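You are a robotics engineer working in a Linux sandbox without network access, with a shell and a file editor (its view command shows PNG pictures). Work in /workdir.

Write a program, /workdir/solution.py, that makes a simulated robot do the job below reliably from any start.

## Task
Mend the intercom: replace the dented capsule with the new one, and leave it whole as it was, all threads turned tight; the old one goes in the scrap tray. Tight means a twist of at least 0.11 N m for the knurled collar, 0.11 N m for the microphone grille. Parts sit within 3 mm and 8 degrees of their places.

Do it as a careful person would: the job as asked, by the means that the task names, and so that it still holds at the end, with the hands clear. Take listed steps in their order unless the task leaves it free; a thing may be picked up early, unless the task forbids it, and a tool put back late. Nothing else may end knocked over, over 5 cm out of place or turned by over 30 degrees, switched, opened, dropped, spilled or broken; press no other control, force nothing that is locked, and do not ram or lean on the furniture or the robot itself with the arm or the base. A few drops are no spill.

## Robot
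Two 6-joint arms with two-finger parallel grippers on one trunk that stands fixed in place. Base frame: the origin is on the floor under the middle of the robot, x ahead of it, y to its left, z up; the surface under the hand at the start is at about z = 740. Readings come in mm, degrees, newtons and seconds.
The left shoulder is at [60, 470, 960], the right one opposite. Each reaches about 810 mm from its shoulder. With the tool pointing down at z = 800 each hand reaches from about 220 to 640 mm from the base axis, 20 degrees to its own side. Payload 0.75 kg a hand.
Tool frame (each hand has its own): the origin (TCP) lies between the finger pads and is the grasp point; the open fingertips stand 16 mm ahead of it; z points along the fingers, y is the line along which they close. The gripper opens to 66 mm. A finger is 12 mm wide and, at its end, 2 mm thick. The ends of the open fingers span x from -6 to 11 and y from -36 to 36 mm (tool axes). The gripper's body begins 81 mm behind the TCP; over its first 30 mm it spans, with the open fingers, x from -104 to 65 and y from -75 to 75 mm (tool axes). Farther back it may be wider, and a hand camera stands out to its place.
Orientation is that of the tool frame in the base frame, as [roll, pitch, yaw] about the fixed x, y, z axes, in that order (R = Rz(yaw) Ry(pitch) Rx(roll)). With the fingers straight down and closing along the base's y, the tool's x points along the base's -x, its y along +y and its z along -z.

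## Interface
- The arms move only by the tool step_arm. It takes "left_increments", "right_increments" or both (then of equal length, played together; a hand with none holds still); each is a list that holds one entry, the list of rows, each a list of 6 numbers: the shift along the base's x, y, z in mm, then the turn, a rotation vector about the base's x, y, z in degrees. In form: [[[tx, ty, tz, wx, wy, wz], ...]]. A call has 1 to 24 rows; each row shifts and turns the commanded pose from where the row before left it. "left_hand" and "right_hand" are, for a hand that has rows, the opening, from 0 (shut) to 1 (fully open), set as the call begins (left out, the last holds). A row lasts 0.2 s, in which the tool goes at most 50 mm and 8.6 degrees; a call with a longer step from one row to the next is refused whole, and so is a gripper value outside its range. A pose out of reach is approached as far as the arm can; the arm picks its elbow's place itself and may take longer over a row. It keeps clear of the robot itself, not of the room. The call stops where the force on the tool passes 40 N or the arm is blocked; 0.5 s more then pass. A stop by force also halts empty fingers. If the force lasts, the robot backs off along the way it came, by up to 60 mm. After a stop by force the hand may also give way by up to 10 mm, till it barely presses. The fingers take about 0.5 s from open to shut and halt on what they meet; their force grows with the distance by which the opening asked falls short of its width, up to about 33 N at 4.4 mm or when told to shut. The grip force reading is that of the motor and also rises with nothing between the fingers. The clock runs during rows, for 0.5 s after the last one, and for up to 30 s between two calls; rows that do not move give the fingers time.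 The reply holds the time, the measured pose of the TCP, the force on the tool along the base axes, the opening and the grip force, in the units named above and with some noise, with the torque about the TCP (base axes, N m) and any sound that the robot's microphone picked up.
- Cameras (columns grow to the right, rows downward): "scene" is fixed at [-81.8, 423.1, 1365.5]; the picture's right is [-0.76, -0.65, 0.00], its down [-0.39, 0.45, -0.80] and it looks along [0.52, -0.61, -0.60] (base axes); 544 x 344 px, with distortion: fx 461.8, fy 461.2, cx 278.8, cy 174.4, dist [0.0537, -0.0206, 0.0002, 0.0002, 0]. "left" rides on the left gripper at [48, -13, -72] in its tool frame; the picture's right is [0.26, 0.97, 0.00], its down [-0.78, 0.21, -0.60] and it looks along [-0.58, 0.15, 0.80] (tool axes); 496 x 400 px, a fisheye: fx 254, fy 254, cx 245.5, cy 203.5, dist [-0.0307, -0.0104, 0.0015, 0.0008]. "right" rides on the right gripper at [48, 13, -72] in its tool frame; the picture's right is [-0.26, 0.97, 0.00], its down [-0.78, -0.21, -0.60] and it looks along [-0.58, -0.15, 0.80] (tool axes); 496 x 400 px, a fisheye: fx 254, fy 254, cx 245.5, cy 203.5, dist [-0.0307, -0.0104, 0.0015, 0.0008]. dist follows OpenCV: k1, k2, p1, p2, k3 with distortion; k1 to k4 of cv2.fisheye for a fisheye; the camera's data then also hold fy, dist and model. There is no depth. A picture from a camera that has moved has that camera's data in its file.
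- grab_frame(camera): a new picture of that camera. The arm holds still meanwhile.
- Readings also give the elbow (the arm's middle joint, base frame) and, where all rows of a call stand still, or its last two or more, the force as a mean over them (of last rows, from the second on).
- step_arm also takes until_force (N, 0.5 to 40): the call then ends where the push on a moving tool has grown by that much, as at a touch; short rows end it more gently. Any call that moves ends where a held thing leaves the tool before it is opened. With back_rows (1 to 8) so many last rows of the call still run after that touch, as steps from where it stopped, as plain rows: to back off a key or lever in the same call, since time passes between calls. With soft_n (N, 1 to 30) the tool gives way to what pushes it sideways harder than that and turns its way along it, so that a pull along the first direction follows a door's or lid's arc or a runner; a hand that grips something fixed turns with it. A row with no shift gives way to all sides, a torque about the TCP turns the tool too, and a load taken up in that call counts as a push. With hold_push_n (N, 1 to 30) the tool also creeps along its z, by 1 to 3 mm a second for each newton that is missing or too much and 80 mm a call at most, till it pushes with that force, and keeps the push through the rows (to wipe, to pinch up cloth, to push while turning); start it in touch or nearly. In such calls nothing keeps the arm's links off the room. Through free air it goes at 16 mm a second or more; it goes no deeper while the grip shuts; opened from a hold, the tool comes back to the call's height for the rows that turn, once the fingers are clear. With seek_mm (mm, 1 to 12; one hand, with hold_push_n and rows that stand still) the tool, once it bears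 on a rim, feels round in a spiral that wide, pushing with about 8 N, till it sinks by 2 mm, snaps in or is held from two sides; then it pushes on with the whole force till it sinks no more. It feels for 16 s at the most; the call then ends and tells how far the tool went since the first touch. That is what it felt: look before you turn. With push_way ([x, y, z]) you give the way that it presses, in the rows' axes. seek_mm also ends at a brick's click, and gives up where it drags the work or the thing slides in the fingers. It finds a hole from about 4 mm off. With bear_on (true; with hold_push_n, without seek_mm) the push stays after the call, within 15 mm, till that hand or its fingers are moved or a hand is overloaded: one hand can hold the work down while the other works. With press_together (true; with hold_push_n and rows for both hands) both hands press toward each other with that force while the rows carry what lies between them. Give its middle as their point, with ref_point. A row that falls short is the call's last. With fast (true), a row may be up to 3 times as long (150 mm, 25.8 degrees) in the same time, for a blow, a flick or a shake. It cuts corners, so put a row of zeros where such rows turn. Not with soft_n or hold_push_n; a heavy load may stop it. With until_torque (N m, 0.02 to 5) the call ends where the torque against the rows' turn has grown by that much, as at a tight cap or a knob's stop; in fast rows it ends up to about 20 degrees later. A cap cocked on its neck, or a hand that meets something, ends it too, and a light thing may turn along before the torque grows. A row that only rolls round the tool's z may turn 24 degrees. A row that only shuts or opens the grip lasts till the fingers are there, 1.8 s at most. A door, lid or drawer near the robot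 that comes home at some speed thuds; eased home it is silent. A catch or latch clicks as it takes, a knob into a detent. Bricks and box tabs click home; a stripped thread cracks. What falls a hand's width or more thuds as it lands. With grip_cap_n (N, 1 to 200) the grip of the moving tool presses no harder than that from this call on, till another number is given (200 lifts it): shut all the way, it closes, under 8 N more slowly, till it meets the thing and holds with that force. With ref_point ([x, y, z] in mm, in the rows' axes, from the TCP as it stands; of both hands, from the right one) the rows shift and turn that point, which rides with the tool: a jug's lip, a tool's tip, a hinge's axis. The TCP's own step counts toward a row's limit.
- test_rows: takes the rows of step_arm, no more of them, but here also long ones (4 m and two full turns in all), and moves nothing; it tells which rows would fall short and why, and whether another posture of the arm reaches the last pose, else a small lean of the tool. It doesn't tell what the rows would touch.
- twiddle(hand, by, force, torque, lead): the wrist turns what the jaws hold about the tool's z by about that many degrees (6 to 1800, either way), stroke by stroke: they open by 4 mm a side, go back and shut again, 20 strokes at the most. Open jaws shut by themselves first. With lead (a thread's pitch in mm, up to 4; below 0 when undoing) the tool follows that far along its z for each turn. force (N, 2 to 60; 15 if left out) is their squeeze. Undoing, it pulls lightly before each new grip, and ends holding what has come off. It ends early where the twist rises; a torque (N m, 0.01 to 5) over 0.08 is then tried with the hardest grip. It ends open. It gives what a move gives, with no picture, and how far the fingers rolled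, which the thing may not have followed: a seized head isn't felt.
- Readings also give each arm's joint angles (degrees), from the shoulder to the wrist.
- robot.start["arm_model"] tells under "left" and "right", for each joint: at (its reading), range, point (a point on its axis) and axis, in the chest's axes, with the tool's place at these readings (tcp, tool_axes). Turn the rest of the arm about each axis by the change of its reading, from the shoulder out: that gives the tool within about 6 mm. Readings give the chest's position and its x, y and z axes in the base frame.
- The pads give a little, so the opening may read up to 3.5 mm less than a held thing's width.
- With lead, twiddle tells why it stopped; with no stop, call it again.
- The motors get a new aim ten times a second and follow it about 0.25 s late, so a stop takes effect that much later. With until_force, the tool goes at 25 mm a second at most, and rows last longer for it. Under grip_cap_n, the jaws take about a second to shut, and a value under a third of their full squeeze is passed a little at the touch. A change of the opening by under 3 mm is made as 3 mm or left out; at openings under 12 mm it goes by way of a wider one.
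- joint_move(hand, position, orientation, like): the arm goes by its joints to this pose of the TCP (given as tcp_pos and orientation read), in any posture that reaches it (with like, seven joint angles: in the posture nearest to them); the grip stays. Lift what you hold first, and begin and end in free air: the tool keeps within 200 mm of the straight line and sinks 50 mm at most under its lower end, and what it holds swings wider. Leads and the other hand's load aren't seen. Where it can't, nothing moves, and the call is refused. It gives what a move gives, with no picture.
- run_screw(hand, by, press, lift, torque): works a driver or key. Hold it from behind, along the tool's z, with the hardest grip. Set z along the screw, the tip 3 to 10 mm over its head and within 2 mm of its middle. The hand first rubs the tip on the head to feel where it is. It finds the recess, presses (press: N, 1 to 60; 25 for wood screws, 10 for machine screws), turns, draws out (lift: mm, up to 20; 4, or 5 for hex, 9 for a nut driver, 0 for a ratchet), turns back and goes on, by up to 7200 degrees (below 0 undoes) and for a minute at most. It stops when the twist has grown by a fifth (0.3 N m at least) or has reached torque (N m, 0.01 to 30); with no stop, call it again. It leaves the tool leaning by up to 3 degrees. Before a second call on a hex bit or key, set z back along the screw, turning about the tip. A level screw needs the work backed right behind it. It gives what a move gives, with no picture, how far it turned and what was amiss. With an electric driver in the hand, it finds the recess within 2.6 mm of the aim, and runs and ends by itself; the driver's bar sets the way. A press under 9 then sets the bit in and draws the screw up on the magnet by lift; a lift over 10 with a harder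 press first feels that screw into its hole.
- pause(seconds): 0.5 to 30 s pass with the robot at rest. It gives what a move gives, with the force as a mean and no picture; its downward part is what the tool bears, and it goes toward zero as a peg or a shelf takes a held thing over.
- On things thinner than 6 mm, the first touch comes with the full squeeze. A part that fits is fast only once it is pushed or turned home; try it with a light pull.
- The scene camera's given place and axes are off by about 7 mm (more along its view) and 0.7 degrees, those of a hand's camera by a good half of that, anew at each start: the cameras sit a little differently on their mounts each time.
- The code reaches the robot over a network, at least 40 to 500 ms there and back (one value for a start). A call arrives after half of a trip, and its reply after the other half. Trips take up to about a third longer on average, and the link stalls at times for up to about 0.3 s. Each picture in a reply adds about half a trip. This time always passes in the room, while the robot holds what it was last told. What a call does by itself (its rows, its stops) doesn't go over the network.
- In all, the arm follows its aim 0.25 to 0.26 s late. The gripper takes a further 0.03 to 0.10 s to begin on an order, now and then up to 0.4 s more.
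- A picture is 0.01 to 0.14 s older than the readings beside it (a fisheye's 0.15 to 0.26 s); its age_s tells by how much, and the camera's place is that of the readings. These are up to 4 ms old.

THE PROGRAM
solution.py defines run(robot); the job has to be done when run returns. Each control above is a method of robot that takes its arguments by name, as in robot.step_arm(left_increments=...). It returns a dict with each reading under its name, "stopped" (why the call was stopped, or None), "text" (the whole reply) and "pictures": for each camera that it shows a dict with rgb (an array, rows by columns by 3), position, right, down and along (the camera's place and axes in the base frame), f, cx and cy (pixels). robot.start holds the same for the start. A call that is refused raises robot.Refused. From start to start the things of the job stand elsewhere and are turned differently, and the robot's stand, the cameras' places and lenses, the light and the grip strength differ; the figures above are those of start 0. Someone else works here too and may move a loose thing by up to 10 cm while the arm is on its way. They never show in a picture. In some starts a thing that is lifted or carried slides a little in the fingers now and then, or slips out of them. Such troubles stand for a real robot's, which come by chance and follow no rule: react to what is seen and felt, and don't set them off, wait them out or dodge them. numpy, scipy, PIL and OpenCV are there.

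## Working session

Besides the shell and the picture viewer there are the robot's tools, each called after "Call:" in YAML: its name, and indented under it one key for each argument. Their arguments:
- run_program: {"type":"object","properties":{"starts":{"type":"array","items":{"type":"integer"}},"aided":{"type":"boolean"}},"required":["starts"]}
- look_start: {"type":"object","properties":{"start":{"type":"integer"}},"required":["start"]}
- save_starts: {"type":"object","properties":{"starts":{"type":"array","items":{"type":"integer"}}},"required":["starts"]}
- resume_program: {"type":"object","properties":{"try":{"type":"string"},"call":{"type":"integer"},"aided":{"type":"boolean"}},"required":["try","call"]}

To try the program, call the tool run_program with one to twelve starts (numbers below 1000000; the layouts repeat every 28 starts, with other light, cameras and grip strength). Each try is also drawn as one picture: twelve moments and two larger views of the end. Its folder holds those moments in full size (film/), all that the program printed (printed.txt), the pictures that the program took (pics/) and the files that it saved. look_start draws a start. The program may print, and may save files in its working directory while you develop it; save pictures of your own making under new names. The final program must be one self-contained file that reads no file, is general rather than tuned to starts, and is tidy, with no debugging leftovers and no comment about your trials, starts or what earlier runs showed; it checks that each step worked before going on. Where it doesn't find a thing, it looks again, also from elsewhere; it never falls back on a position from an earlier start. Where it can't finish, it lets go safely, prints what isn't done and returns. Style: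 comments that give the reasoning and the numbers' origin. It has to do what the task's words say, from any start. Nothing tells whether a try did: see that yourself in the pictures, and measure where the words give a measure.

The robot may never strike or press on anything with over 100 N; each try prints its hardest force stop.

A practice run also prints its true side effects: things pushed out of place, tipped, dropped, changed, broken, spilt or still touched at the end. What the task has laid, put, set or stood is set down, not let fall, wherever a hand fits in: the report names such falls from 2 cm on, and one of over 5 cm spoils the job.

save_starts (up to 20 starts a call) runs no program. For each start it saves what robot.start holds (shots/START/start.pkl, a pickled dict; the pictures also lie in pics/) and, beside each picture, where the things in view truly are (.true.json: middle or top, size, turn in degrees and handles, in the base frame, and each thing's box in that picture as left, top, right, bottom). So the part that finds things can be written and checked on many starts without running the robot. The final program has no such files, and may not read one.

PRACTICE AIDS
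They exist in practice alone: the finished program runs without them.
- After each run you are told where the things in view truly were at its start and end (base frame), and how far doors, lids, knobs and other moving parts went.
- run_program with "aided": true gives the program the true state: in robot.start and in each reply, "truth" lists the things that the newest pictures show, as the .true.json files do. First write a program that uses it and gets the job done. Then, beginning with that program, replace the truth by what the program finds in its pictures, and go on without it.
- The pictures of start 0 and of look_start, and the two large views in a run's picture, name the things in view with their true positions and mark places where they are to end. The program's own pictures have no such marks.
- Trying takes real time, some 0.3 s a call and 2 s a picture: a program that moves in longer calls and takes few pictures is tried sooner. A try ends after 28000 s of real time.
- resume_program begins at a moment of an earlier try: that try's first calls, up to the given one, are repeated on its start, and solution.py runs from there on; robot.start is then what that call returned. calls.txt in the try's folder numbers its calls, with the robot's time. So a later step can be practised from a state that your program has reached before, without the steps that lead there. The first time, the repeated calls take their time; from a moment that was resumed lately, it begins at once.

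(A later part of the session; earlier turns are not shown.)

```bash
cd /workdir && cat dev/p20_shape.py dev/dbg.py dev/go.py tools/mk.py tools/ed.py tools/lg.sh tools/sm.py
```

```text
# ---------------------------------------------------------------- round things

class Shape:
    """A turned body. The profile (radius, height in mm) runs from the foot outward and up.

    marks are further circles that show as a line: creases and changes of colour. paint gives,
    for each colour, some circles on the surface that have it; the first colour is the most telling.
    """

    def __init__(self, profile, marks=(), plain=(), **paint):
        self.profile, self.paint = np.array(profile, float), paint
        self.marks = np.array(marks, float).reshape(-1, 2)
        self.plain = set(plain)     # corners (2 i) and faces (2 i + 1) whose outline does not show
        self.radius, self.height = self.profile.max(0)
        self.foot = self.profile[:, 1].min()
        # The section, drawn at 4 px a mm and pared a little, tells what lies inside the body.
        section = np.zeros((int(4 * (self.height - self.foot)) + 5, int(4 * self.radius) + 5), np.uint8)
        cv2.fillPoly(section, [np.round(4 * (self.profile - [0, self.foot]) + [0, 2]).astype(np.int32)], 1)
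        self.section = cv2.erode(section, np.ones((3, 3), np.uint8)) > 0

    def holds(self, points):
        h, w = self.section.shape
        u = np.round(4 * np.hypot(points[..., 0], points[..., 1])).astype(int)
        v = np.round(4 * (points[..., 2] - self.foot) + 2).astype(int)
        return self.section[np.clip(v, 0, h - 1), np.minimum(u, w - 1)]

    def outline(self, eye, spacing):
        """Points and tangents of the lines seen from the eye (own axes), spacing px apart."""
        off, bearing = np.hypot(eye[0], eye[1]) + 1e-9, np.arctan2(eye[1], eye[0])
        run = np.diff(self.profile, axis=0)
        out = unit(run[:, ::-1] * [1, -1])
        found = []

        def step(r, z):
            return spacing * max(np.hypot(off, eye[2] - z), r) / 254

        def circle(r, z):
            a = np.linspace(0, 2 * np.pi, max(int(2 * np.pi * r / step(r, z)), 12), endpoint=False)
            c, s = np.cos(a + bearing), np.sin(a + bearing)
            return np.cos(a), np.c_[r * c, r * s, np.full(len(a), z)], np.c_[-s, c, 0 * a]

        for i, (r, z) in enumerate(self.profile[:-1]):
            before = i - 1 if i or np.allclose(self.profile[0], self.profile[-1]) else None
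            convex = before is not None and run[before, 0] * run[i, 1] - run[before, 1] * run[i, 0] > 0
            if r > 0 and convex and 2 * i not in self.plain:
                cos, points, tangents = circle(r, z)
                faces = [n[0] * (off * cos - r) + n[1] * (eye[2] - z) > 0 for n in (out[before], out[i])]
                rim = faces[0] != faces[1]
                found.append((points[rim], tangents[rim]))
            cos = (r - out[i, 1] * (eye[2] - z) / out[i, 0]) / off if out[i, 0] > 0.05 else 2
            if abs(cos) < 1 and 2 * i + 1 not in self.plain:
                count = int(norm(run[i]) * 0.6 / step(r, z)) + 1
                rz = self.profile[i] + run[i] * (np.arange(count)[:, None] + 0.5) / count
                for a in (bearing + np.arccos(cos), bearing - np.arccos(cos)):
                    lift = np.array([[np.cos(a), np.sin(a), 0], [0, 0, 1]])
                    found.append((rz @ lift, np.tile(unit(run[i]) @ lift, (count, 1))))
        found += [circle(r, z)[1:] for r, z in self.marks] + [(np.zeros((0, 3)),) * 2]
        return np.concatenate([f[0] for f in found]), np.concatenate([f[1] for f in found])


class Body:
    """Shapes stacked on one axis, as (shape, height), with the place of the foot and the axis."""

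    def __init__(self, stack, foot, axis=UP):
        self.stack = [(stack, 0.)] if isinstance(stack, Shape) else list(stack)
        self.foot, self.axis = np.array(foot, float), unit(axis)
        self.profile = np.concatenate([shape.profile + [0, z] for shape, z in self.stack])
        self.radius, self.height = self.profile.max(0)
        self.middle = self.at(self.height / 2)

    def at(self, height):
        return self.foot + self.axis * height

    def moved(self, R, t):
        return Body(self.stack, R @ self.foot + t, R @ self.axis)

    def axes(self):
        return np.array(across(self.axis) + (self.axis,))

    def lowest(self):
        """The height of its lowest point."""
        return self.foot[2] + (self.profile @ [-norm(self.axis[:2]), self.axis[2]]).min()

    def hides(self, points, eye):
        """Which of the points have this body between them and the eye."""
        axes = self.axes()
        points, eye = (points - self.foot) @ axes.T, (eye - self.foot) @ axes.T
        reach = np.r_[np.arange(0.8, 12, 0.8), np.arange(12, 150, 2.5)]
        way = points[:, None] + unit(eye - points)[:, None] * reach[None, :, None]
        return np.any([shape.holds(way - UP * z).any(1) for shape, z in self.stack], 0)

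    def visible(self, view, points, others):
        seen = view.shows(view.project(points))
        for body in (self,) + tuple(others):
            seen[seen] = ~body.hides(points[seen], view.t)
        return seen

    def coat(self, view, others=()):
        """Its visible patches of paint, as (colour, points)."""
        a = np.linspace(0, 2 * np.pi, 16, endpoint=False)
        circle, patches = np.c_[np.cos(a), np.sin(a)] @ self.axes()[:2], []
        for shape, base in self.stack:
            for colour, circles in shape.paint.items():
                points = np.concatenate([self.at(base + z) + r * circle for r, z in circles])
                patches.append((colour, points[self.visible(view, points, others)]))
        return [(colour, points) for colour, points in patches if len(points) > 2]

    def outline(self, view, others=(), spacing=2.5):
        """The visible lines: points, their pixels, and their normals in the picture."""
        axes = self.axes()
        eye = axes @ (view.t - self.foot)
        found = [shape.outline(eye - UP * z, spacing) for shape, z in self.stack]
        points = np.concatenate([f[0] + UP * z for f, (_, z) in zip(found, self.stack)]) @ axes + self.foot
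        tangents = np.concatenate([f[1] for f in found]) @ axes
        seen = self.visible(view, points, others)
        points, pixels = points[seen], view.project(points[seen])
        return points, pixels, unit(view.project(points + 0.1 * tangents[seen]) - pixels)[:, ::-1] * [1, -1]


def painted(view, coat, move=lambda points: points):
    """How well the picture has the colours of a coat, from 0 to 1."""
    shares = [view.sample(view.project(move(points)), view.likeness(colour)).mean(-1) for colour, points in coat]
    return np.mean(shares, 0) if shares else 0.


def fit(view, body, shift=10., tilt=3., others=(), reaches=(5, 3, 2, 1.5)):
    """Moves the body till its outline lies on the edges in the picture.

    shift (mm) and tilt (degrees, about each axis) tell how far it may be from where it is given;
    each is one number or three. The answer carries `support`, the share of its outline that met an
    edge, and `match`, the geometric mean of that and of how well the colours agree.
    """
    prior = 1 / np.r_[shift * np.ones(3), tilt * np.ones(3)] ** 2
    total, now, support = np.zeros(6), Body(body.stack, body.foot, body.axis), 0.
    for reach in reaches:
        points, pixels, normals = now.outline(view, others)
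        if len(points) < 15:
            support = 0.
            break
        gap, contrast = view.edges(pixels, normals, reach)
        moves = list(np.eye(3)) + [np.cross(a, points - now.middle) * np.pi / 180 for a in np.eye(3)]
        A = np.stack([((view.project(points + 0.05 * m) - pixels) * normals).sum(1) / 0.05 for m in moves], 1)
        weight, change = np.clip((contrast - 0.025) / 0.15, 0, 1), np.zeros(6)
        for scale in np.geomspace(0.6 * reach, 0.25 * reach, 6):
            # Neighbouring points share their errors, so each counts as good to about 1 px only.
            w = weight / (1 + ((gap - A @ change) / scale) ** 2) ** 2
            change = np.linalg.solve(A.T @ (A * w[:, None]) + np.diag(prior), A.T @ (w * gap) - prior * total)
        total += change
        axis = turn(change[3:]) @ now.axis
        now = Body(body.stack, now.middle + change[:3] - axis * body.height / 2, axis)
        support = float(np.mean((np.abs(gap - A @ change) < 0.7) & (weight > 0.1)))
    now.support, now.match = support, float(np.sqrt(support * painted(view, now.coat(view, others))))
    return now


def slide(view, body, spans, others=(), keep=3):
    """Tries the body at all sums of some shifts, each given as (step, steps to either side).

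    Gives the best few that lie apart, as (score, body).
    """
    points, _, normals = body.outline(view, others, 4)
    if len(points) < 8:
        return [(0., body)]
    points, normals = (a[::len(points) // 120 + 1] for a in (points, normals))
    counts = np.stack(np.meshgrid(*[np.arange(-n, n + 1) for _, n in spans]), -1).reshape(-1, 1, len(spans))
    shifts = counts @ np.array([step for step, _ in spans], float)
    pixels = view.project(points + shifts)
    score = view.response(pixels, normals).mean(1) + 0.5 * painted(view, body.coat(view, others), shifts.__add__)
    best = []
    for _ in range(keep):
        i = score.argmax()
        best.append((score[i], Body(body.stack, body.foot + shifts[i, 0], body.axis)))
        score[np.linalg.norm(pixels[:, ::8] - pixels[i, ::8], axis=2).mean(1) < 3] = -1
    return best


def search(view, body, radius, depth=0., shift=10., tilt=3., others=(), plane=UP):
    """Like fit, for a body that may be radius mm away in a plane (given by its normal) and depth mm along the sight.

    The depth should be short, since a rim that is near looks much like a wider one farther off.
    """
    sight = body.middle - view.t
    pace = 1.3 * norm(sight) / view.f[0]
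    spans = [(pace * a, int(np.ceil(radius / pace))) for a in across(plane)]
    spans.append((0.03 * sight, int(np.ceil(depth / (0.03 * norm(sight))))))
    tries = [fit(view, b, shift, tilt, others, (3, 2, 1.5)) for _, b in slide(view, body, spans, others)]
    return max(tries, key=lambda b: b.support + b.match)


def resting(stack, table):
    """The ways in which a body can rest on the table: upright, on its head, and on its side."""
    def laid(axis):
        return Body(stack, UP * (table - Body(stack, 0 * UP, axis).lowest()), axis)

    side = min((turn([0, t, 0]) @ UP for t in range(80, 110)), key=lambda axis: laid(axis).middle[2])
    return [laid(axis) for axis in [UP, -UP] + [turn(UP * yaw) @ side for yaw in range(0, 360, 20)]]


def find(view, stack, table, allowed, others=()):
    """Looks for a body anywhere on the table, starting from the patches of its colours; best fit first."""
    poses, tries, seeds = resting(stack, table), [], []
    size = view.f[0] * poses[0].radius / (view.t[2] - table)        # px, roughly
    for colour in list(poses[0].stack[0][0].paint)[:2]:
        patch = cv2.GaussianBlur(view.likeness(colour), (0, 0), 0.3 * size)
        rows, columns = np.nonzero((patch == ndimage.maximum_filter(patch, int(2 * size))) & (patch > 0.08))
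        pixels = np.c_[columns, rows][np.argsort(-patch[rows, columns])]
        pixels = pixels[view.rays(pixels)[:, 2] < -0.5]
        seeds += [pixel for pixel in pixels if allowed(view.on_plane(pixel, poses[0].middle))][:4]
    for pixel in seeds:
        for pose in poses:
            body = pose.moved(np.eye(3), view.on_plane(pixel, pose.middle) - pose.middle)
            pace = 2 * norm(body.middle - view.t) / view.f[0]
            steps = int(0.6 * max(body.radius, body.height) / pace) + 1
            tries += slide(view, body, [(pace * a, steps) for a in np.eye(3)[:2]], others, 1)
    tries = [search(view, body, 3, 8, 10, (2, 2, 10), others) for _, body in sorted(tries, key=lambda t: -t[0])[:6]]
    return sorted((b for b in tries if abs(b.lowest() - table - 4) < 18), key=lambda b: -b.match)



import pickle, sys, traceback, io
np.set_printoptions(precision=1,suppress=True,linewidth=200)
LOG=open('log.txt','w')
def log(*a): print(*a,file=LOG,flush=True)
SHAPES={k:v for k,v in globals().items() if isinstance(v,Shape)}
class Spy:
    def __init__(s,r): s.r=r; s.start=r.start; s.Refused=r.Refused; s.truth=r.start.get('truth'); s.n=0; s.t=0; s.T={}
    def __getattr__(s,k):
        f=getattr(s.r,k)
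        def g(**a):
            o=f(**a); s.n+=1; s.t=o.get('time',s.t)
            if k=='grab_frame':
                s.truth=o.get('truth',s.truth); s.T.update({t['name']:t for t in s.truth or [] if 'centre' in t})
            ex=[l for l in o.get('text','').split('\n') if not l.startswith(('left_','right_','chest','time','stops so far')) and 'joints allow' not in l]
            if ex and (k!='grab_frame' or any('heard' in l for l in ex)): log('   >>',s.n,k,' | '.join(ex)[:200])
            return o
        return g
class P(pickle.Pickler):
    def persistent_id(s,o):
        if isinstance(o,Spy): return 'robot'
        if isinstance(o,Shape): return [k for k,v in SHAPES.items() if v is o][0]
        if isinstance(o,type) and o.__name__ in('View','Body','Table','Arm','Mount','Job'): return o.__name__
class U(pickle.Unpickler):
    def persistent_load(s,k): return s.robot if k=='robot' else globals()[k]
def tr(robot,*names):
    return ' '.join(f"[{t['name'][:7]} {' '.join(str(int(c)) for c in t['centre'])} y{t.get('yaw') or 0:.0f} t{t.get('tilt')}]" for t in robot.truth or [] if 'centre' in t and any(n in t['name'] for n in names))
def wrapm(cls,name,after):
    f=getattr(cls,name)
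    def g(s,*a,**k):
        r=f(s,*a,**k); after(s,r,*a,**k); return r
    setattr(cls,name,g)
def _look(a,v):
    d={k:x for k,x in v.__dict__.items() if k not in('smooth','tint','maps')}; d['rgb']=d['rgb'].astype('uint8'); d.update(truth=a.robot.truth,width=a.width,q=a.q,mount=(a.mount.R,a.mount.t),grey=a.mount.grey,tilt=a.tilt)
    pickle.dump(d,open(f'{a.robot.n}.view','wb'))
wrapm(Arm,'look',_look)
def nm(b): return '+'.join(getattr(s,'name','mic')[:6] for s,_ in (b.stack[:1] if b.stack[0][0] is STAND else b.stack))
def tl(b): return turn_of(swing(UP,b.axis))[:2]
_see=Hand.see
def see(s,view,body,radius,tilt=.5):
    global MATCH
    m,MATCH=MATCH,-1
    try: r=_see(s,view,body,radius,tilt)
    finally: MATCH=m
    log(f'  {s.arm.robot.n} see',nm(body),r.foot,'d',r.at(r.height-10)-body.at(r.height-10),'tilt',tl(r),f'{r.support:.2f} {r.match:.2f}')
    if r.match<MATCH: raise Lost(body.stack[0][0])
    return r
Hand.see=see
wrapm(Hand,'check_held',lambda s,r,v:log(f'  {s.arm.robot.n} held',nm(s.held),s.held.foot,f'{s.held_lean():.1f} w',s.arm.width,' '.join(f'<{b.foot-s.note[2].foot} {np.degrees(np.arctan2(-b.axis[0],-b.axis[2])):.0f} {b.support:.2f} {b.match:.2f}>' for b in s.note[:2]),tr(s.arm.robot,s.held.stack[0][0].name)))
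wrapm(Hand,'shut',lambda s,r,*a:log(f'  {s.arm.robot.n} shut',nm(s.held),s.held.foot,'w',s.arm.width,'p',s.arm.p,'q',s.arm.q[3:]))
wrapm(Hand,'choose',lambda s,r,*a,**k:log(f'  choose {r[0]:.0f}',r[1],f'yaw {heading(r[2][:,1])-90:.0f} lean {np.degrees(np.arcsin(r[2][2,0])):.0f}'))
wrapm(Hand,'locate',lambda s,r,p,*a:log(f'  {s.arm.robot.n} located',p.name,s.loose[p].middle,tl(s.loose[p]),f'{s.loose[p].match:.2f}',tr(s.arm.robot,p.name)))
wrapm(Hand,'let_go',lambda s,r,*a:log(f'  {s.arm.robot.n} let go',nm(r),r.foot,tl(r)))
def _sa(s,k,v):
    if k=='note' and isinstance(v[0],float): log(f'  {s.arm.robot.n} lift',np.array(v[:2]),f'{v[2]:.2f}')
    if k=='note' and isinstance(v[0],str): log(f'  {s.arm.robot.n}',*[np.round(x,2) if not isinstance(x,str) else x for x in v])
    object.__setattr__(s,k,v)
Job.__setattr__=_sa
_feel=Arm.feel
def feel(a,goal,R,step=1.5):
    p0=a.p; f=a.follow; rec=[]
    def fo(path,**k):
        r=f(path,**k); d=a.p-a.chain(path[-1])[0]; rec.append(f'{d[2]:.1f}/{a.force[2]:.0f}'); a.lat=d[:2]; return r
    a.follow=fo
    try: r=_feel(a,goal,R,step)
    finally: del a.follow
    log(f'  {a.robot.n} feel',r,f'{p0[2]:.1f}->{a.p[2]:.1f} of {goal[2]:.1f}',' '.join(rec[-9:]),'lat',a.lat); return r
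Arm.feel=feel
wrapm(Arm,'push',lambda a,r,f,*x:norm(f) and log(f'  {a.robot.n} push',f[2],r,a.p,'F',a.force))
wrapm(Job,'lower_on',lambda s,r,p:log(f'  short {r:.1f}'))
TW=[]
wrapm(Job,'twist',lambda s,r,c:TW.append(f'{r*100:.0f}'+('*' if c>1 else '')))
wrapm(Job,'unscrew',lambda s,r,p:(log('  twist',' '.join(TW)),TW.clear()))
wrapm(Job,'tighten',lambda s,r,p:(log('  twist',len(TW),' '.join(TW)),TW.clear()))
wrapm(Job,'survey',lambda s,r:log('  tilt',s.arm.tilt,'slack',np.round(s.arm.slack,2).tolist(),'foot',s.foot,'tray',s.tray,'home',s.home[1]))
_print=print
def print(*a,**k):
    if 'file' not in k: log('!!',ROBOT[0].n,*a); a=(ROBOT[0].n,)+a
    _print(*a,**k)
ROBOT=[None]
def drive(robot,state=None,until=99):
    robot=ROBOT[0]=Spy(robot); first=0
    if state:
        u=U(open(state,'rb')); u.robot=robot; job,first,robot.n,keep=u.load(); robot.start.update(keep)
    else: job=Job(robot)
    for k,(name,step) in list(enumerate(job.steps()))[first:until]:
        job.arm.reply={'text':''}
        P(open(f'step{k}_{robot.n}.pkl','wb')).dump((job,k,robot.n,{'arm_model':robot.start['arm_model']}))
        log(f'== {k} {name} call {robot.n} t {robot.t:.0f}',tr(robot,'intercom mic'))
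        try: job.attempt(step) if hasattr(job,'attempt') else step()
        except Exception as e:
            log(traceback.format_exc()[-600:], TW); print('FAILED',k,name,repr(e)); job.arm.look(); return job
    job.arm.look(); log('== end',robot.n,robot.t,tr(robot,'')); print('done',robot.n,round(robot.t)); return job
def run(robot): drive(robot)
import sys,glob
s=''.join(open(f).read() for f in sorted(glob.glob('/workdir/dev/p[0-9][0-9]_*.py')))
for f in sys.argv[1:]: s+='\n'+open('/workdir/dev/'+f+'.py').read()
compile(s,'s','exec'); open('/workdir/solution.py','w').write(s)
class Ed:
    def __init__(s,name):
        import glob; s.f=glob.glob(f'/workdir/dev/{name}*.py')[0]; s.s=open(s.f).read()
    def sub(s,a,b):
        assert s.s.count(a)==1,(s.s.count(a),a); s.s=s.s.replace(a,b); s.save(); return s
    def between(s,a,b,new):
        i=s.s.index(a); j=s.s.index(b,i) if b else len(s.s); s.s=s.s[:i]+new+s.s[j:]; s.save(); return s
    def save(s): open(s.f,'w').write(s.s)
#!/bin/bash
# lg.sh RUN START [from-step] [to-step]
awk -v a=${3:-0} -v b=${4:-99} '/^== /{k=$2} (k>=a&&k<=b)||k=="end"' /workdir/runs/$1_start$2/log.txt | sed -E 's/\[ +/[/g; s/ +\]/]/g; s/  +/ /g; s/\. /.0 /g' | cut -c1-${W:-170}
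import sys,glob,re,os,pickle,numpy as np
for d in sorted(glob.glob(f'/workdir/runs/{sys.argv[1]}_start*'),key=lambda d:int(d.split('start')[1])):
    L=open(d+'/log.txt').read(); n=int(d.split('start')[1]); out=[]
    def T(line):
        return {m[0].strip():(np.array([float(x) for x in m[1:4]]),float(m[4]),m[5]) for m in re.findall(r'\[(.{7}) (-?\d+) (-?\d+) (-?\d+) y(-?\d+) t(\w+)\]',line)}
    heads=[l for l in L.split('\n') if l.startswith('== ')]; e=T(heads[-1]) if 'end' in heads[-1] else {}
    if 'dented' in e and 'scrap t' in e:
        a=np.radians(e['scrap t'][1]); v=e['dented'][0]-e['scrap t'][0]; out.append(f"tray {v[0]*np.cos(a)+v[1]*np.sin(a):.0f},{-v[0]*np.sin(a)+v[1]*np.cos(a):.0f} z{e['dented'][0][2]:.0f}")
    out.append('lift '+' '.join(f'{float(a)-float(b):.0f}' for a,b in re.findall(r'lift \[ *(\S+) +(\S+?) *\]',L)))
    sh=[' '.join(re.findall(r'short (\S+)',b)) for b in L.split('\n== ')]; out.append('short '+'|'.join(s for s in sh if s))
    out.append('sit '+' '.join(f"{m[0][0]}{float(m[1]):.0f}/{m[2][1:]}" for m in re.findall(r'sit (\w+)[\w ]* \[.* (\S+?) *\] \S+ (\S+)',L)))
    out.append('tw '+' '.join(f"{m[0]}:{m[1].split()[-1]}" for m in re.findall(r'twist (\d+) (.*)',L)))
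    out.append('snap '+' '.join(re.findall(r'heard: snap\n.*push -(\d+)',L)))
    print(n,'; '.join(out))
    for l in L.split('\n'):
        if (l.startswith('!!') and ' done ' not in l) or ('>>' in l and not re.search('heard: (pop|snap)$',l)): print('     ',l.strip()[:130])
```

```bash
cd /workdir && cp -r dev dev_old3 && grep -H "twist" runs/05[45]_start*/log.txt | sed 's/runs\///; s/\/log.txt//' | cut -c1-330
```

```text
054_start1:  twist -8*
054_start1:  twist -3*
054_start1:  twist 53 4 -3 3 0 -2 -3 -1 -4 2 3 4 0 -2 0 1 -3 1 -1 2 2 0 2 8 6* 3 -1 0 5 3 0 -1 -4 5 0 -2 -1 6 -3 1 4 1 3 -2 -2 -2 7 7* -3 4 13 14* 23 25*
054_start1:  twist 60 3 -2 -6 0 -3 -3 -2 -4 -2 0 0 7 2* 0 4 3* 3 2 7 8* 5 5* 8 6* 4 5 6 -2 0 3 0 3 0 0 -1 -2 3 5 -1 0 3 1 1 3 1 4 8 7* 4 2 7 8* -2 3 10 12* 15 15* 21 19*
054_start2:  twist -3*
054_start2:  twist -2*
054_start2:  twist 54 -1 -3 1 -4 -1 -2 0 -2 4 0 0 5 3* 5 8* -5 3 2 1 4 -1 3 6 -3 4 2 7 5* 0 -3 -1 2 -3 2 -1 6 -4 4 1 6 6 1 2 4 3 -2 -3 1 0 6 12 8* 22 19*
054_start2:  twist 53 7 7 7 6 5 -3 1 1 3 -5 -4 -1 -1 -1 -1 -5 2 -1 3 3 3 7 7* 3 9 8* 6 6 6 5 -1 2 -4 6 7 0 -1 -1 1 0 3 3 1 5 7 6 7 8 5 11 9* 18 21*
054_start23:  twist -7*
054_start23:  twist -5*
054_start23:  twist 51 7 6 8 7 9 8 5 4 2 3 6 2 5 0 -1 -3 2 0 7 4 3 4 2 5 6 4 4 6 -1 5 1 6 5 8 4 6 4 5 3 4 1 3 -1 2 4 2 6 22 19* 26 25*
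054_start23:  twist 56 -1 7 7* 6 7* 6 7* 3 2 2 6 3 -1 6 5 2 3 5 1 6 11 6* 8 10 9* 12 8* 4 6 4 3 5 9 9 7 1 -2 4 4 2 3 5 9 8 7 3 5 10 6 6 5 4 7 8 23 22*
054_start5:  twist -6*
054_start5:  twist -7*
054_start5:  twist 51 4 3 4 5 1 1 4 -1 4 -1 -1 5 0 -1 3 6 2 1 6 3 -2 1 4 4 1 4 1 4 3 5 -1 2 3 2 4 7 7 5 4 3 2 3 3 4 1 -1 5 10 12* 18 21*
054_start5:  twist 52 3 5 8 7 7 2 4 3 0 2 -1 6 6 1 5 8 6 7 8 5 6 7 10 3 6 10 2 -1 3 0 0 6 1 1 4 2 4 0 6 4 2 2 9 4 -1 2 11 10* 14 18* 22 22*
055_start10:  twist -4*
055_start10:  twist 0*
055_start11:  twist -0*
055_start11:  twist 0*
055_start13:  twist -4*
055_start13:  twist -9*
055_start13:  twist 59 5 5 7 -4 4 0 -3 1 0 -1 4 -4 0 -1 8 4* 1 4 7 8* 0 5 0 10 8* 9 8* 7 7* 9 6* 6 4 2 5 -1 -2 -2 1 -3 -2 -1 -2 -2 1 5 2 3 3 7 7* 8 8* 3 7 6* 6 21 21*
055_start13:  twist 61 4 7 -2 -1 2 -2 2 -3 -4 -2 0 -1 3 -1 -2 -1 2 -3 -1 8 8* 4 7 7* 1 8 5* -3 1 1 -2 0 3 -1 -1 -3 -4 1 -2 0 -2 3 2 5 8* 5 5* 8 8* 8 6* 5 8* 9 7* 6 6* 10 11* 18 18*
055_start6:  twist -4*
055_start6:  twist -1*
055_start6:  twist 53 4 2 -1 1 -2 0 3 5 7 4 4 0 2 3 3 5 3 6 5 2 2 1 5 4 7 5 4 5 0 2 -1 0 8 3 6 5 9 4 6 6 4 5 7 0 3 -3 -3 15 14* 21 20* 22 24*
055_start6:  twist 52 3 3 8 4 2 -1 4 0 -3 -4 2 -4 7 1 5 0 2 3 0 1 8 5 6 2 4 3 1 -1 0 -1 0 -3 0 0 3 2 3 -2 -2 1 4 5 2 6 3 5 9 9* 16 19* 18 20*
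055_start7:  twist -2*
055_start7:  twist -15* -7*
055_start7:  twist 63 -6 6 -3* -5 -4 -6 -9 -6 -6 -1 -1 -9 -4 -7 1 3* 0 1 5* -2 -2 2 3* 6 -2* 5 5* 0 -4 -9 -5 2 3* -1 3 3* -5 -1 -6 -6 -4 -4 -5 -4 -4 -1 -2 2 -1* 1 0 -2 -1 5 7* 6 4* 3 3* -4 -4 11 15*
055_start7:  twist 69 1 -1 3 -7 1 -4 -3 -6 -4 -6 -7 -7 -3 -4 -5 -1 3 2* 3 5* -3 4 3* -1 9 0* 4 6* 6 3* -4 6 3* 3 3* -3 -6 -7 -6 -3 -2 -4 -6 -4 -1 -4 0 6 6* 6 6* -1 4 5* 2 3* 1 2 6* 1 4 4* 6 5* 2 9 12* 20 14*
055_start8:  twist -7*
055_start8:  twist -3*
055_start8:  twist 54 -3 -4 0 2 2 -3 5 3* 1 6 -4 3 5 0 1 6 5 2 0 -5 -2 1 -4 8 4* 9 5* -3 0 2 -6 3 3 0 -1 -1 -3 0 1 0 0 -3 1 4 3 -2 3 -1 -6 1 14 12* 47 45*
055_start8:  twist 60 6 10 -4 0 1 2 -1 1 0 -3 -2 3 -5 0 -3 0 2 2 -3 9 9* 8 8* 7 9* 7 6* 3 6 3 3 -3 2 -1 -2 -4 -5 -5 0 -3 -3 -1 3 8 5* 3 5 4 5 -1 4 7 4* 5 18 16* 13 15* 21 20*
055_start9:  twist -8*
055_start9:  twist -6*
055_start9:  twist 53 5 5 3 2 1 2 1 2 1 -1 -4 3 2 2 3 1 2 -1 0 3 3 3 4 2 2 2 0 0 1 -2 -2 -6 -2 -4 2 -2 0 1 3 2 1 2 0 1 1 9 6* 4 6 15 17* 23 19*
055_start9:  twist 57 -1 6 3* 2 4 0 4 -1 -1 1 -2 -1 -3 2 0 -5 -3 4 4 5 7 6* 2 6 4 2 0 0 -2 -1 2 -2 -2 0 -4 -3 -5 1 -1 2 6 6 2 4 6 5 8 5* 5 9 9* 16 17* 18 17* 27 24*
```

```bash
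cd /workdir && ls runs/055_start8 | head -30; tail -5 runs/055_start8/calls.txt; W=200 tools/lg.sh 055 8 9 11
```

```text
10.view
1012.view
1013.view
117.view
120.view
123.view
13.view
130.view
132.view
136.view
154.view
157.view
160.view
181.view
191.view
201.view
204.view
21.view
211.view
213.view
218.view
232.view
236.view
24.view
242.view
251.view
253.view
257.view
26.view
276.view
1009 1308.8 s step_arm
1010 1309.8 s step_arm
1011 1312.9 s step_arm
1012 1313.0 s grab_frame
1013 1314.7 s grab_frame
== 9 put on the knurled collar call 443 t 642 [interco 270 -247 778 y-115 t0]
 choose 0 [397.4 -409.8 759.6] yaw 10 lean 0
 448 see knurle [397.4 -411.1 740.7] d [0.0 -1.4 1.1] tilt [0.0 0.] 0.82 0.76
 454 see knurle [397.0 -410.7 741.3] d [-0.4 0.5 0.6] tilt [0.0 -0.] 0.82 0.72
 458 see knurle [397.0 -410.4 741.2] d [-0.0 0.2 -0.1] tilt [0.1 -0.1] 0.72 0.64
 460 shut knurle [0.4 0.0 20.1] w 34.8 p [397.7 -411.1 761.5] q [-7.2 37.9 5.5]
 462 held knurle [0.0 -0.0 20.5] -0.1 w 34.8 <[-0.4 -0.2 0.3] -0 0.79 0.73> <[-0.5 -0.2 0.4] -1 0.85 0.76> [knurled 396 -411 778 y-58 t0]
 466 held knurle [0.2 -0.0 20.3] -0.1 w 34.8 <[0.2 -0.2 -0.2] -0 0.85 0.79> <[0.1 -0.3 -0.2] -1 0.85 0.79> [knurled 272 -247 877 y-22 t1]
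 466 see mic [278.2 -254.5 739.4] d [0.8 -0.2 0.] tilt [0.0 0.5] 0.82 0.67
 470 held knurle [0.1 -0.0 20.3] -0.1 w 34.8 <[-0.1 -0.2 0.1] -0 0.78 0.75> <[-0.3 -0.2 0.3] -1 0.80 0.77> [knurled 273 -248 860 y-22 t1]
 470 see mic [277.3 -254.1 739.6] d [-0.8 0.1 0.2] tilt [0.2 0.5] 0.83 0.83
 474 held knurle [-0.2 -0.0 20.7] -0.1 w 34.8 <[-0.3 -0.2 0.4] -0 0.79 0.76> <[-0.4 -0.3 0.4] -1 0.78 0.76> [knurled 271 -248 853 y-23 t1]
 474 see mic [277.3 -253.9 739.5] d [-0.2 -0.0 -0.1] tilt [0.4 0.4] 0.83 0.68
 476 held knurle [-0.2 -0.0 20.7] -0.1 w 34.8 <[0.0 -0.2 -0.] -0 0.75 0.75> <[-0.1 -0.2 0.] -1 0.75 0.74> [knurled 271 -248 853 y-22 t1]
 476 see mic [277.2 -253.7 739.3] d [-0.5 0.1 -0.2] tilt [0.4 0.2] 0.84 0.68
 484 feel False 862.7->848.4 of 848.0 -1.3/4 -0.2/2 -0.7/3 -0.3/3 -0.3/3 -0.1/1 -0.2/2 0.4/2 lat [-1.7 -0.]
 498 feel True 848.7->830.2 of 822.0 0.2/3 0.1/3 0.0/2 -0.1/3 0.4/3 -0.0/3 0.2/3 -0.3/2 0.6/10 lat [-0.3 1.6]
 short 2.2
 501 let go knurle [277.2 -252.8 809.5] [0.1 0.2]
 503 see mic [277.8 -254.2 739.3] d [0.6 0.2 0.] tilt [-0.1 0.2] 0.81 0.71
 503 sit knurled collar [-0.1 -0.3 2.9] 0.8 0.76
 508 see mic [275.9 -254.8 740.] d [-1.7 -0.4 0.7] tilt [-0.2 0.3] 0.76 0.64
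 514 see mic [275.1 -253.5 740.] d [-0.1 0.9 -0.] tilt [0.1 0.8] 0.71 0.63
 520 see mic [274.7 -253.4 739.9] d [-0.5 -0.1 -0.1] tilt [0.2 0.7] 0.68 0.66
 523 see mic [274.6 -253.4 739.9] d [-0.0 0.1 -0.] tilt [0.2 0.7] 0.67 0.65
 525 shut knurle [0.1 0.0 20.7] w 35.1 p [276.5 -253.5 828.8] q [-5.8 46.3 -156.3]
 526 push -10.0 False [276.5 -253.8 828.7] F [0.5 -0.7 19.]
 555 let go knurle [276.4 -253.7 806.2] [0.4 0.2]
 565 see mic [274.5 -253.6 740.4] d [0.1 -0.2 0.4] tilt [0.2 0.8] 0.71 0.65
 567 shut knurle [0.2 -0.0 19.2] w 35.1 p [276.5 -253.7 827.7] q [-6.1 46.2 -154.5]
 568 push -10.0 False [276.6 -254.0 827.6] F [0.9 -1.0 15.8]
 601 let go knurle [276.2 -253.7 806.9] [0.2 0.4]
 608 see mic [274.6 -253.7 739.8] d [0.4 0.1 -0.6] tilt [0.1 1.1] 0.74 0.67
 610 shut knurle [0.1 0.0 20.5] w 34.4 p [276.2 -253.5 828.4] q [-6.2 46.1 -154.8]
 611 push -10.0 False [276.4 -253.8 828.5] F [1.3 -0.2 17.1]
 630 let go knurle [276.8 -254.0 807.3] [-0.0 -0.5]
 twist 54 -3 -4 0 2 2 -3 5 3* 1 6 -4 3 5 0 1 6 5 2 0 -5 -2 1 -4 8 4* 9 5* -3 0 2 -6 3 3 0 -1 -1 -3 0 1 0 0 -3 1 4 3 -2 3 -1 -6 1 14 12* 47 45*
== 10 put on the pop filter call 630 t 856 [interco 270 -247 778 y-115 t0]
 choose 0 [397.5 -180.9 761.4] yaw 41 lean 0
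 635 see pop fi [396.7 -182.2 738.3] d [1.5 0.7 -1.1] tilt [0.0 -0.] 0.86 0.87
 641 see pop fi [395.5 -183.0 739.3] d [-1.2 -0.8 1.] tilt [0.0 -0.] 1.00 0.95
 643 see pop fi [395.3 -183.2 739.4] d [-0.1 -0.1 0.1] tilt [0.0 -0.1] 0.98 0.95
 >> 645 step_arm stopped in row 1 (right hand): the held thing left the tool; the commanded pose is now the measured one
 647 shut pop fi [3.3 -0.0 22.1] w 30.3 p [398.0 -180.6 761.6] q [-5.4 51.2 2.6]
 649 held pop fi [3.5 -0.0 22.2] -0.2 w 30.3 <[0.1 -0.2 0.1] -0 0.98 0.97> <[0.1 -0.2 -0.1] -1 1.00 0.98> [pop fil 394 -176 788 y-117 t1]
 653 held pop fi [3.6 -0.0 22.] -0.2 w 30.3 <[0.1 -0.2 -0.2] -0 0.97 0.97> <[0.1 -0.2 -0.2] -1 0.96 0.96> [pop fil 268 -246 879 y-113 t0]
 653 see mic [277.8 -254.7 739.7] d [3.5 0.5 -0.1] tilt [-0.9 1.2] 0.86 0.82
 656 held pop fi [3.6 -0.0 22.1] -0.2 w 30.3 <[-0.1 -0.2 0.1] -0 0.98 0.97> <[-0.1 -0.2 0.] -0 0.98 0.97> [pop fil 272 -246 862 y-113 t0]
 656 see mic [277.4 -254.5 739.6] d [-1.1 -0.0 -0.1] tilt [-0.7 0.8] 0.83 0.82
 658 held pop fi [3.6 -0.0 22.] -0.2 w 30.3 <[0.0 -0.2 -0.] -0 0.99 0.98> <[0.0 -0.2 -0.] -0 1.00 0.98> [pop fil 272 -247 854 y-113 t0]
 658 see mic [277.1 -254.3 739.5] d [-0.4 -0.2 -0.1] tilt [-0.5 0.7] 0.83 0.78
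 667 held pop fi [3.6 -0.0 22.] -0.2 w 30.3 <[0.0 -0.2 -0.] -0 0.96 0.97> <[-0.0 -0.2 -0.] -0 0.96 0.97> [pop fil 271 -247 854 y-114 t0]
 667 see mic [277.0 -254.4 739.8] d [2.4 1.2 0.2] tilt [-1.4 2.3] 0.82 0.80
 674 feel True 864.8->855.3 of 847.2 0.2/3 0.7/3 0.2/4 -0.2/2 0.3/8 lat [-0.3 1.5]
 short 5.6
 677 held pop fi [7.2 -0.0 19.8] 19.6 w 33.3 <[1.6 0.1 -3.3] -0 0.50 0.71> <[3.6 -0.0 -2.2] 20 0.97 0.98> [pop fil 272 -245 874 y-116 t21]
 677 see mic [277.7 -254.7 739.6] d [-1.8 -1.3 -0.1] tilt [-0.7 0.7] 0.79 0.63
 680 held pop fi [7.0 -0.0 20.] 19.6 w 33.3 <[-0.1 -0.1 0.2] 20 0.95 0.97> <[-0.5 -0.1 0.5] 17 0.96 0.98> [pop fil 274 -250 864 y-118 t1]
 680 see mic [274.7 -251.5 736.6] d [-4.3 1.8 -3.] tilt [0.1 -0.1] 0.77 0.68
 692 held pop fi [7.2 -0.0 19.7] 19.6 w 33.3 <[0.2 -0.0 -0.2] 20 0.95 0.97> <[0.2 -0.0 -0.3] 20 0.94 0.97> [pop fil 270 -248 854 y-117 t1]
 692 see mic [273.4 -250.7 736.3] d [-0.9 0.5 -0.3] tilt [0.4 0.1] 0.81 0.63
 700 held pop fi [7.2 -0.0 19.8] 19.6 w 33.3 <[-0.0 -0.0 0.] 20 0.94 0.97> <[-0.3 -0.0 0.3] 18 0.96 0.98> [pop fil 269 -248 853 y-116 t1]
 700 see mic [274.1 -251.0 736.3] d [0.5 -0.2 0.1] tilt [0.3 -0.] 0.86 0.64
 715 feel True 860.7->845.6 of 842.9 1.4/3 -0.4/4 -0.2/3 0.3/2 0.2/1 0.3/4 0.1/3 0.8/10 lat [-0.0 0.4]
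 short 0.2
 718 let go pop fi [274.0 -251.0 824.6] [0.2 0.1]
 721 see mic [277.7 -254.9 739.4] d [3.9 -3.6 3.] tilt [0.1 0.2] 0.86 0.76
 721 sit pop filter [0.0 0.0 0.] 0.83 0.89
== 11 put on the grille call 721 t 976 [interco 270 -247 778 y-115 t0]
 choose 0 [320.7 -139.7 777.4] yaw 52 lean 0
 726 see grille [320.8 -139.5 738.] d [0.1 0.3 -1.5] tilt [-0.1 -0.] 0.64 0.59
 730 see grille [320.5 -139.2 738.1] d [-0.2 0.2 0.2] tilt [-0.0 -0.1] 0.84 0.87
 735 see grille [320.0 -139.0 737.9] d [-0.5 0.2 -0.2] tilt [0.0 0.] 0.82 0.87
 737 see grille [320.1 -138.9 738.] d [0.3 -0.0 0.1] tilt [0.1 0.2] 0.84 0.60
 739 shut grille [-0.4 -0.0 37.8] w 48.8 p [319.6 -138.9 775.8] q [-4.7 49.5 1.5]
 741 held grille [-0.7 -0.0 37.7] 0.0 w 48.8 <[-0.3 -0.1 -0.1] 0 0.88 0.90> <[-0.4 -0.1 -0.] -0 0.89 0.91> [microph 312 -133 796 y-21 t1]
 745 held grille [-0.6 -0.0 37.7] 0.0 w 48.8 <[0.0 -0.1 -0.] 0 0.87 0.89> <[0.0 -0.1 -0.] 0 0.87 0.89> [microph 270 -248 903 y-28 t0]
 745 see mic [278.2 -255.5 739.7] d [0.9 -0.6 0.3] tilt [0.1 0.4] 0.94 0.62
 748 held grille [-0.6 -0.0 37.7] 0.0 w 48.8 <[0.0 -0.1 -0.] 0 0.79 0.83> <[-0.0 -0.1 0.] -0 0.79 0.83> [microph 271 -249 889 y-29 t0]
 748 see mic [277.9 -255.0 739.4] d [-0.5 0.5 -0.3] tilt [0.2 0.3] 0.93 0.62
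 751 held grille [-0.6 -0.0 37.7] 0.0 w 48.8 <[0.0 -0.1 0.] 0 0.88 0.88> <[-0.0 -0.1 0.] 0 0.88 0.88> [microph 271 -248 881 y-29 t0]
 751 see mic [277.7 -254.7 739.6] d [-0.8 0.5 0.2] tilt [0.0 -0.] 0.95 0.86
 760 held grille [-0.6 -0.0 37.7] 0.0 w 48.8 <[-0.0 -0.1 0.] 0 0.90 0.89> <[-0.0 -0.1 0.] 0 0.90 0.89> [microph 270 -248 881 y-30 t0]
 760 see mic [277.5 -254.8 739.4] d [-0.3 -0.0 -0.2] tilt [-0.0 -0.1] 0.95 0.88
 781 feel False 889.3->847.1 of 848.1 0.0/3 -0.7/2 -0.1/2 -0.4/3 -0.7/2 -0.8/2 -0.9/2 -0.5/3 -1.0/2 lat [-0.1 1.4]
 790 feel True 848.2->841.0 of 833.1 -2.0/4 -0.8/5 -0.7/2 0.4/7 lat [-0.8 0.6]
 short 1.9
 793 let go grille [276.5 -254.0 803.3] [0.1 0.3]
 795 see mic [278.5 -255.1 741.5] d [0.7 -0.4 2.1] tilt [0.0 -0.2] 0.85 0.82
 795 sit grille [0.1 -0.2 0.1] 0.87 0.84
 800 see mic [276.1 -255.8 740.9] d [-1.4 -0.3 -0.5] tilt [-0.2 0.3] 0.80 0.82
 803 see mic [274.7 -255.0 741.6] d [-0.3 0.9 0.7] tilt [-0.2 0.8] 0.80 0.82
 811 see mic [274.4 -254.9 741.5] d [-0.1 -0.0 -0.1] tilt [-0.1 0.9] 0.83 0.84
 813 shut grille [-0.2 0.0 38.6] w 48.5 p [275.7 -254.8 842.3] q [-4.9 48.7 -158.]
 814 push -10.0 False [275.5 -255.2 842.2] F [5.3 4.8 11.1]
 853 let go grille [276.2 -254.6 801.2] [0.5 -0.4]
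 859 see mic [274.5 -254.6 740.6] d [-0.0 0.1 -0.8] tilt [-0.0 0.9] 0.88 0.86
 862 see mic [274.6 -254.5 740.7] d [0.1 0.1 0.1] tilt [-0.0 0.9] 0.87 0.86
 864 shut grille [0.1 -0.0 37.8] w 48.8 p [276.3 -254.3 840.6] q [-5.1 48.8 -157.]
 865 push -10.0 False [276.4 -254.6 840.5] F [1.6 0.5 15.8]
 899 let go grille [276.5 -254.6 799.9] [0.2 -0.3]
 908 see mic [274.7 -254.1 739.9] d [0.0 0.2 -0.8] tilt [0.1 0.8] 0.91 0.87
 910 shut grille [0.0 -0.0 39.3] w 48.8 p [276.4 -254.2 841.3] q [-5.3 48.8 -156.9]
 911 push -10.0 False [276.5 -254.5 841.2] F [2.0 0.7 15.8]
 941 let go grille [276.0 -253.5 800.8] [1.6 -0.]
 twist 60 6 10 -4 0 1 2 -1 1 0 -3 -2 3 -5 0 -3 0 2 2 -3 9 9* 8 8* 7 9* 7 6* 3 6 3 3 -3 2 -1 -2 -4 -5 -5 0 -3 -3 -1 3 8 5* 3 5 4 5 -1 4 7 4* 5 18 16* 13 15* 21 20*
== end 1013 1312.9 [interco 270 -248 778 y-115 t0] [new cap 270 -248 825 y-156 t0] [microph 270 -248 831 y-45 t0] [dented 381 98 759 y-100 t0] [scrap t 380 96 751 y-109 t0] [interco 626 -51 873 y-101 
!! 1013 done 1013 1313
```

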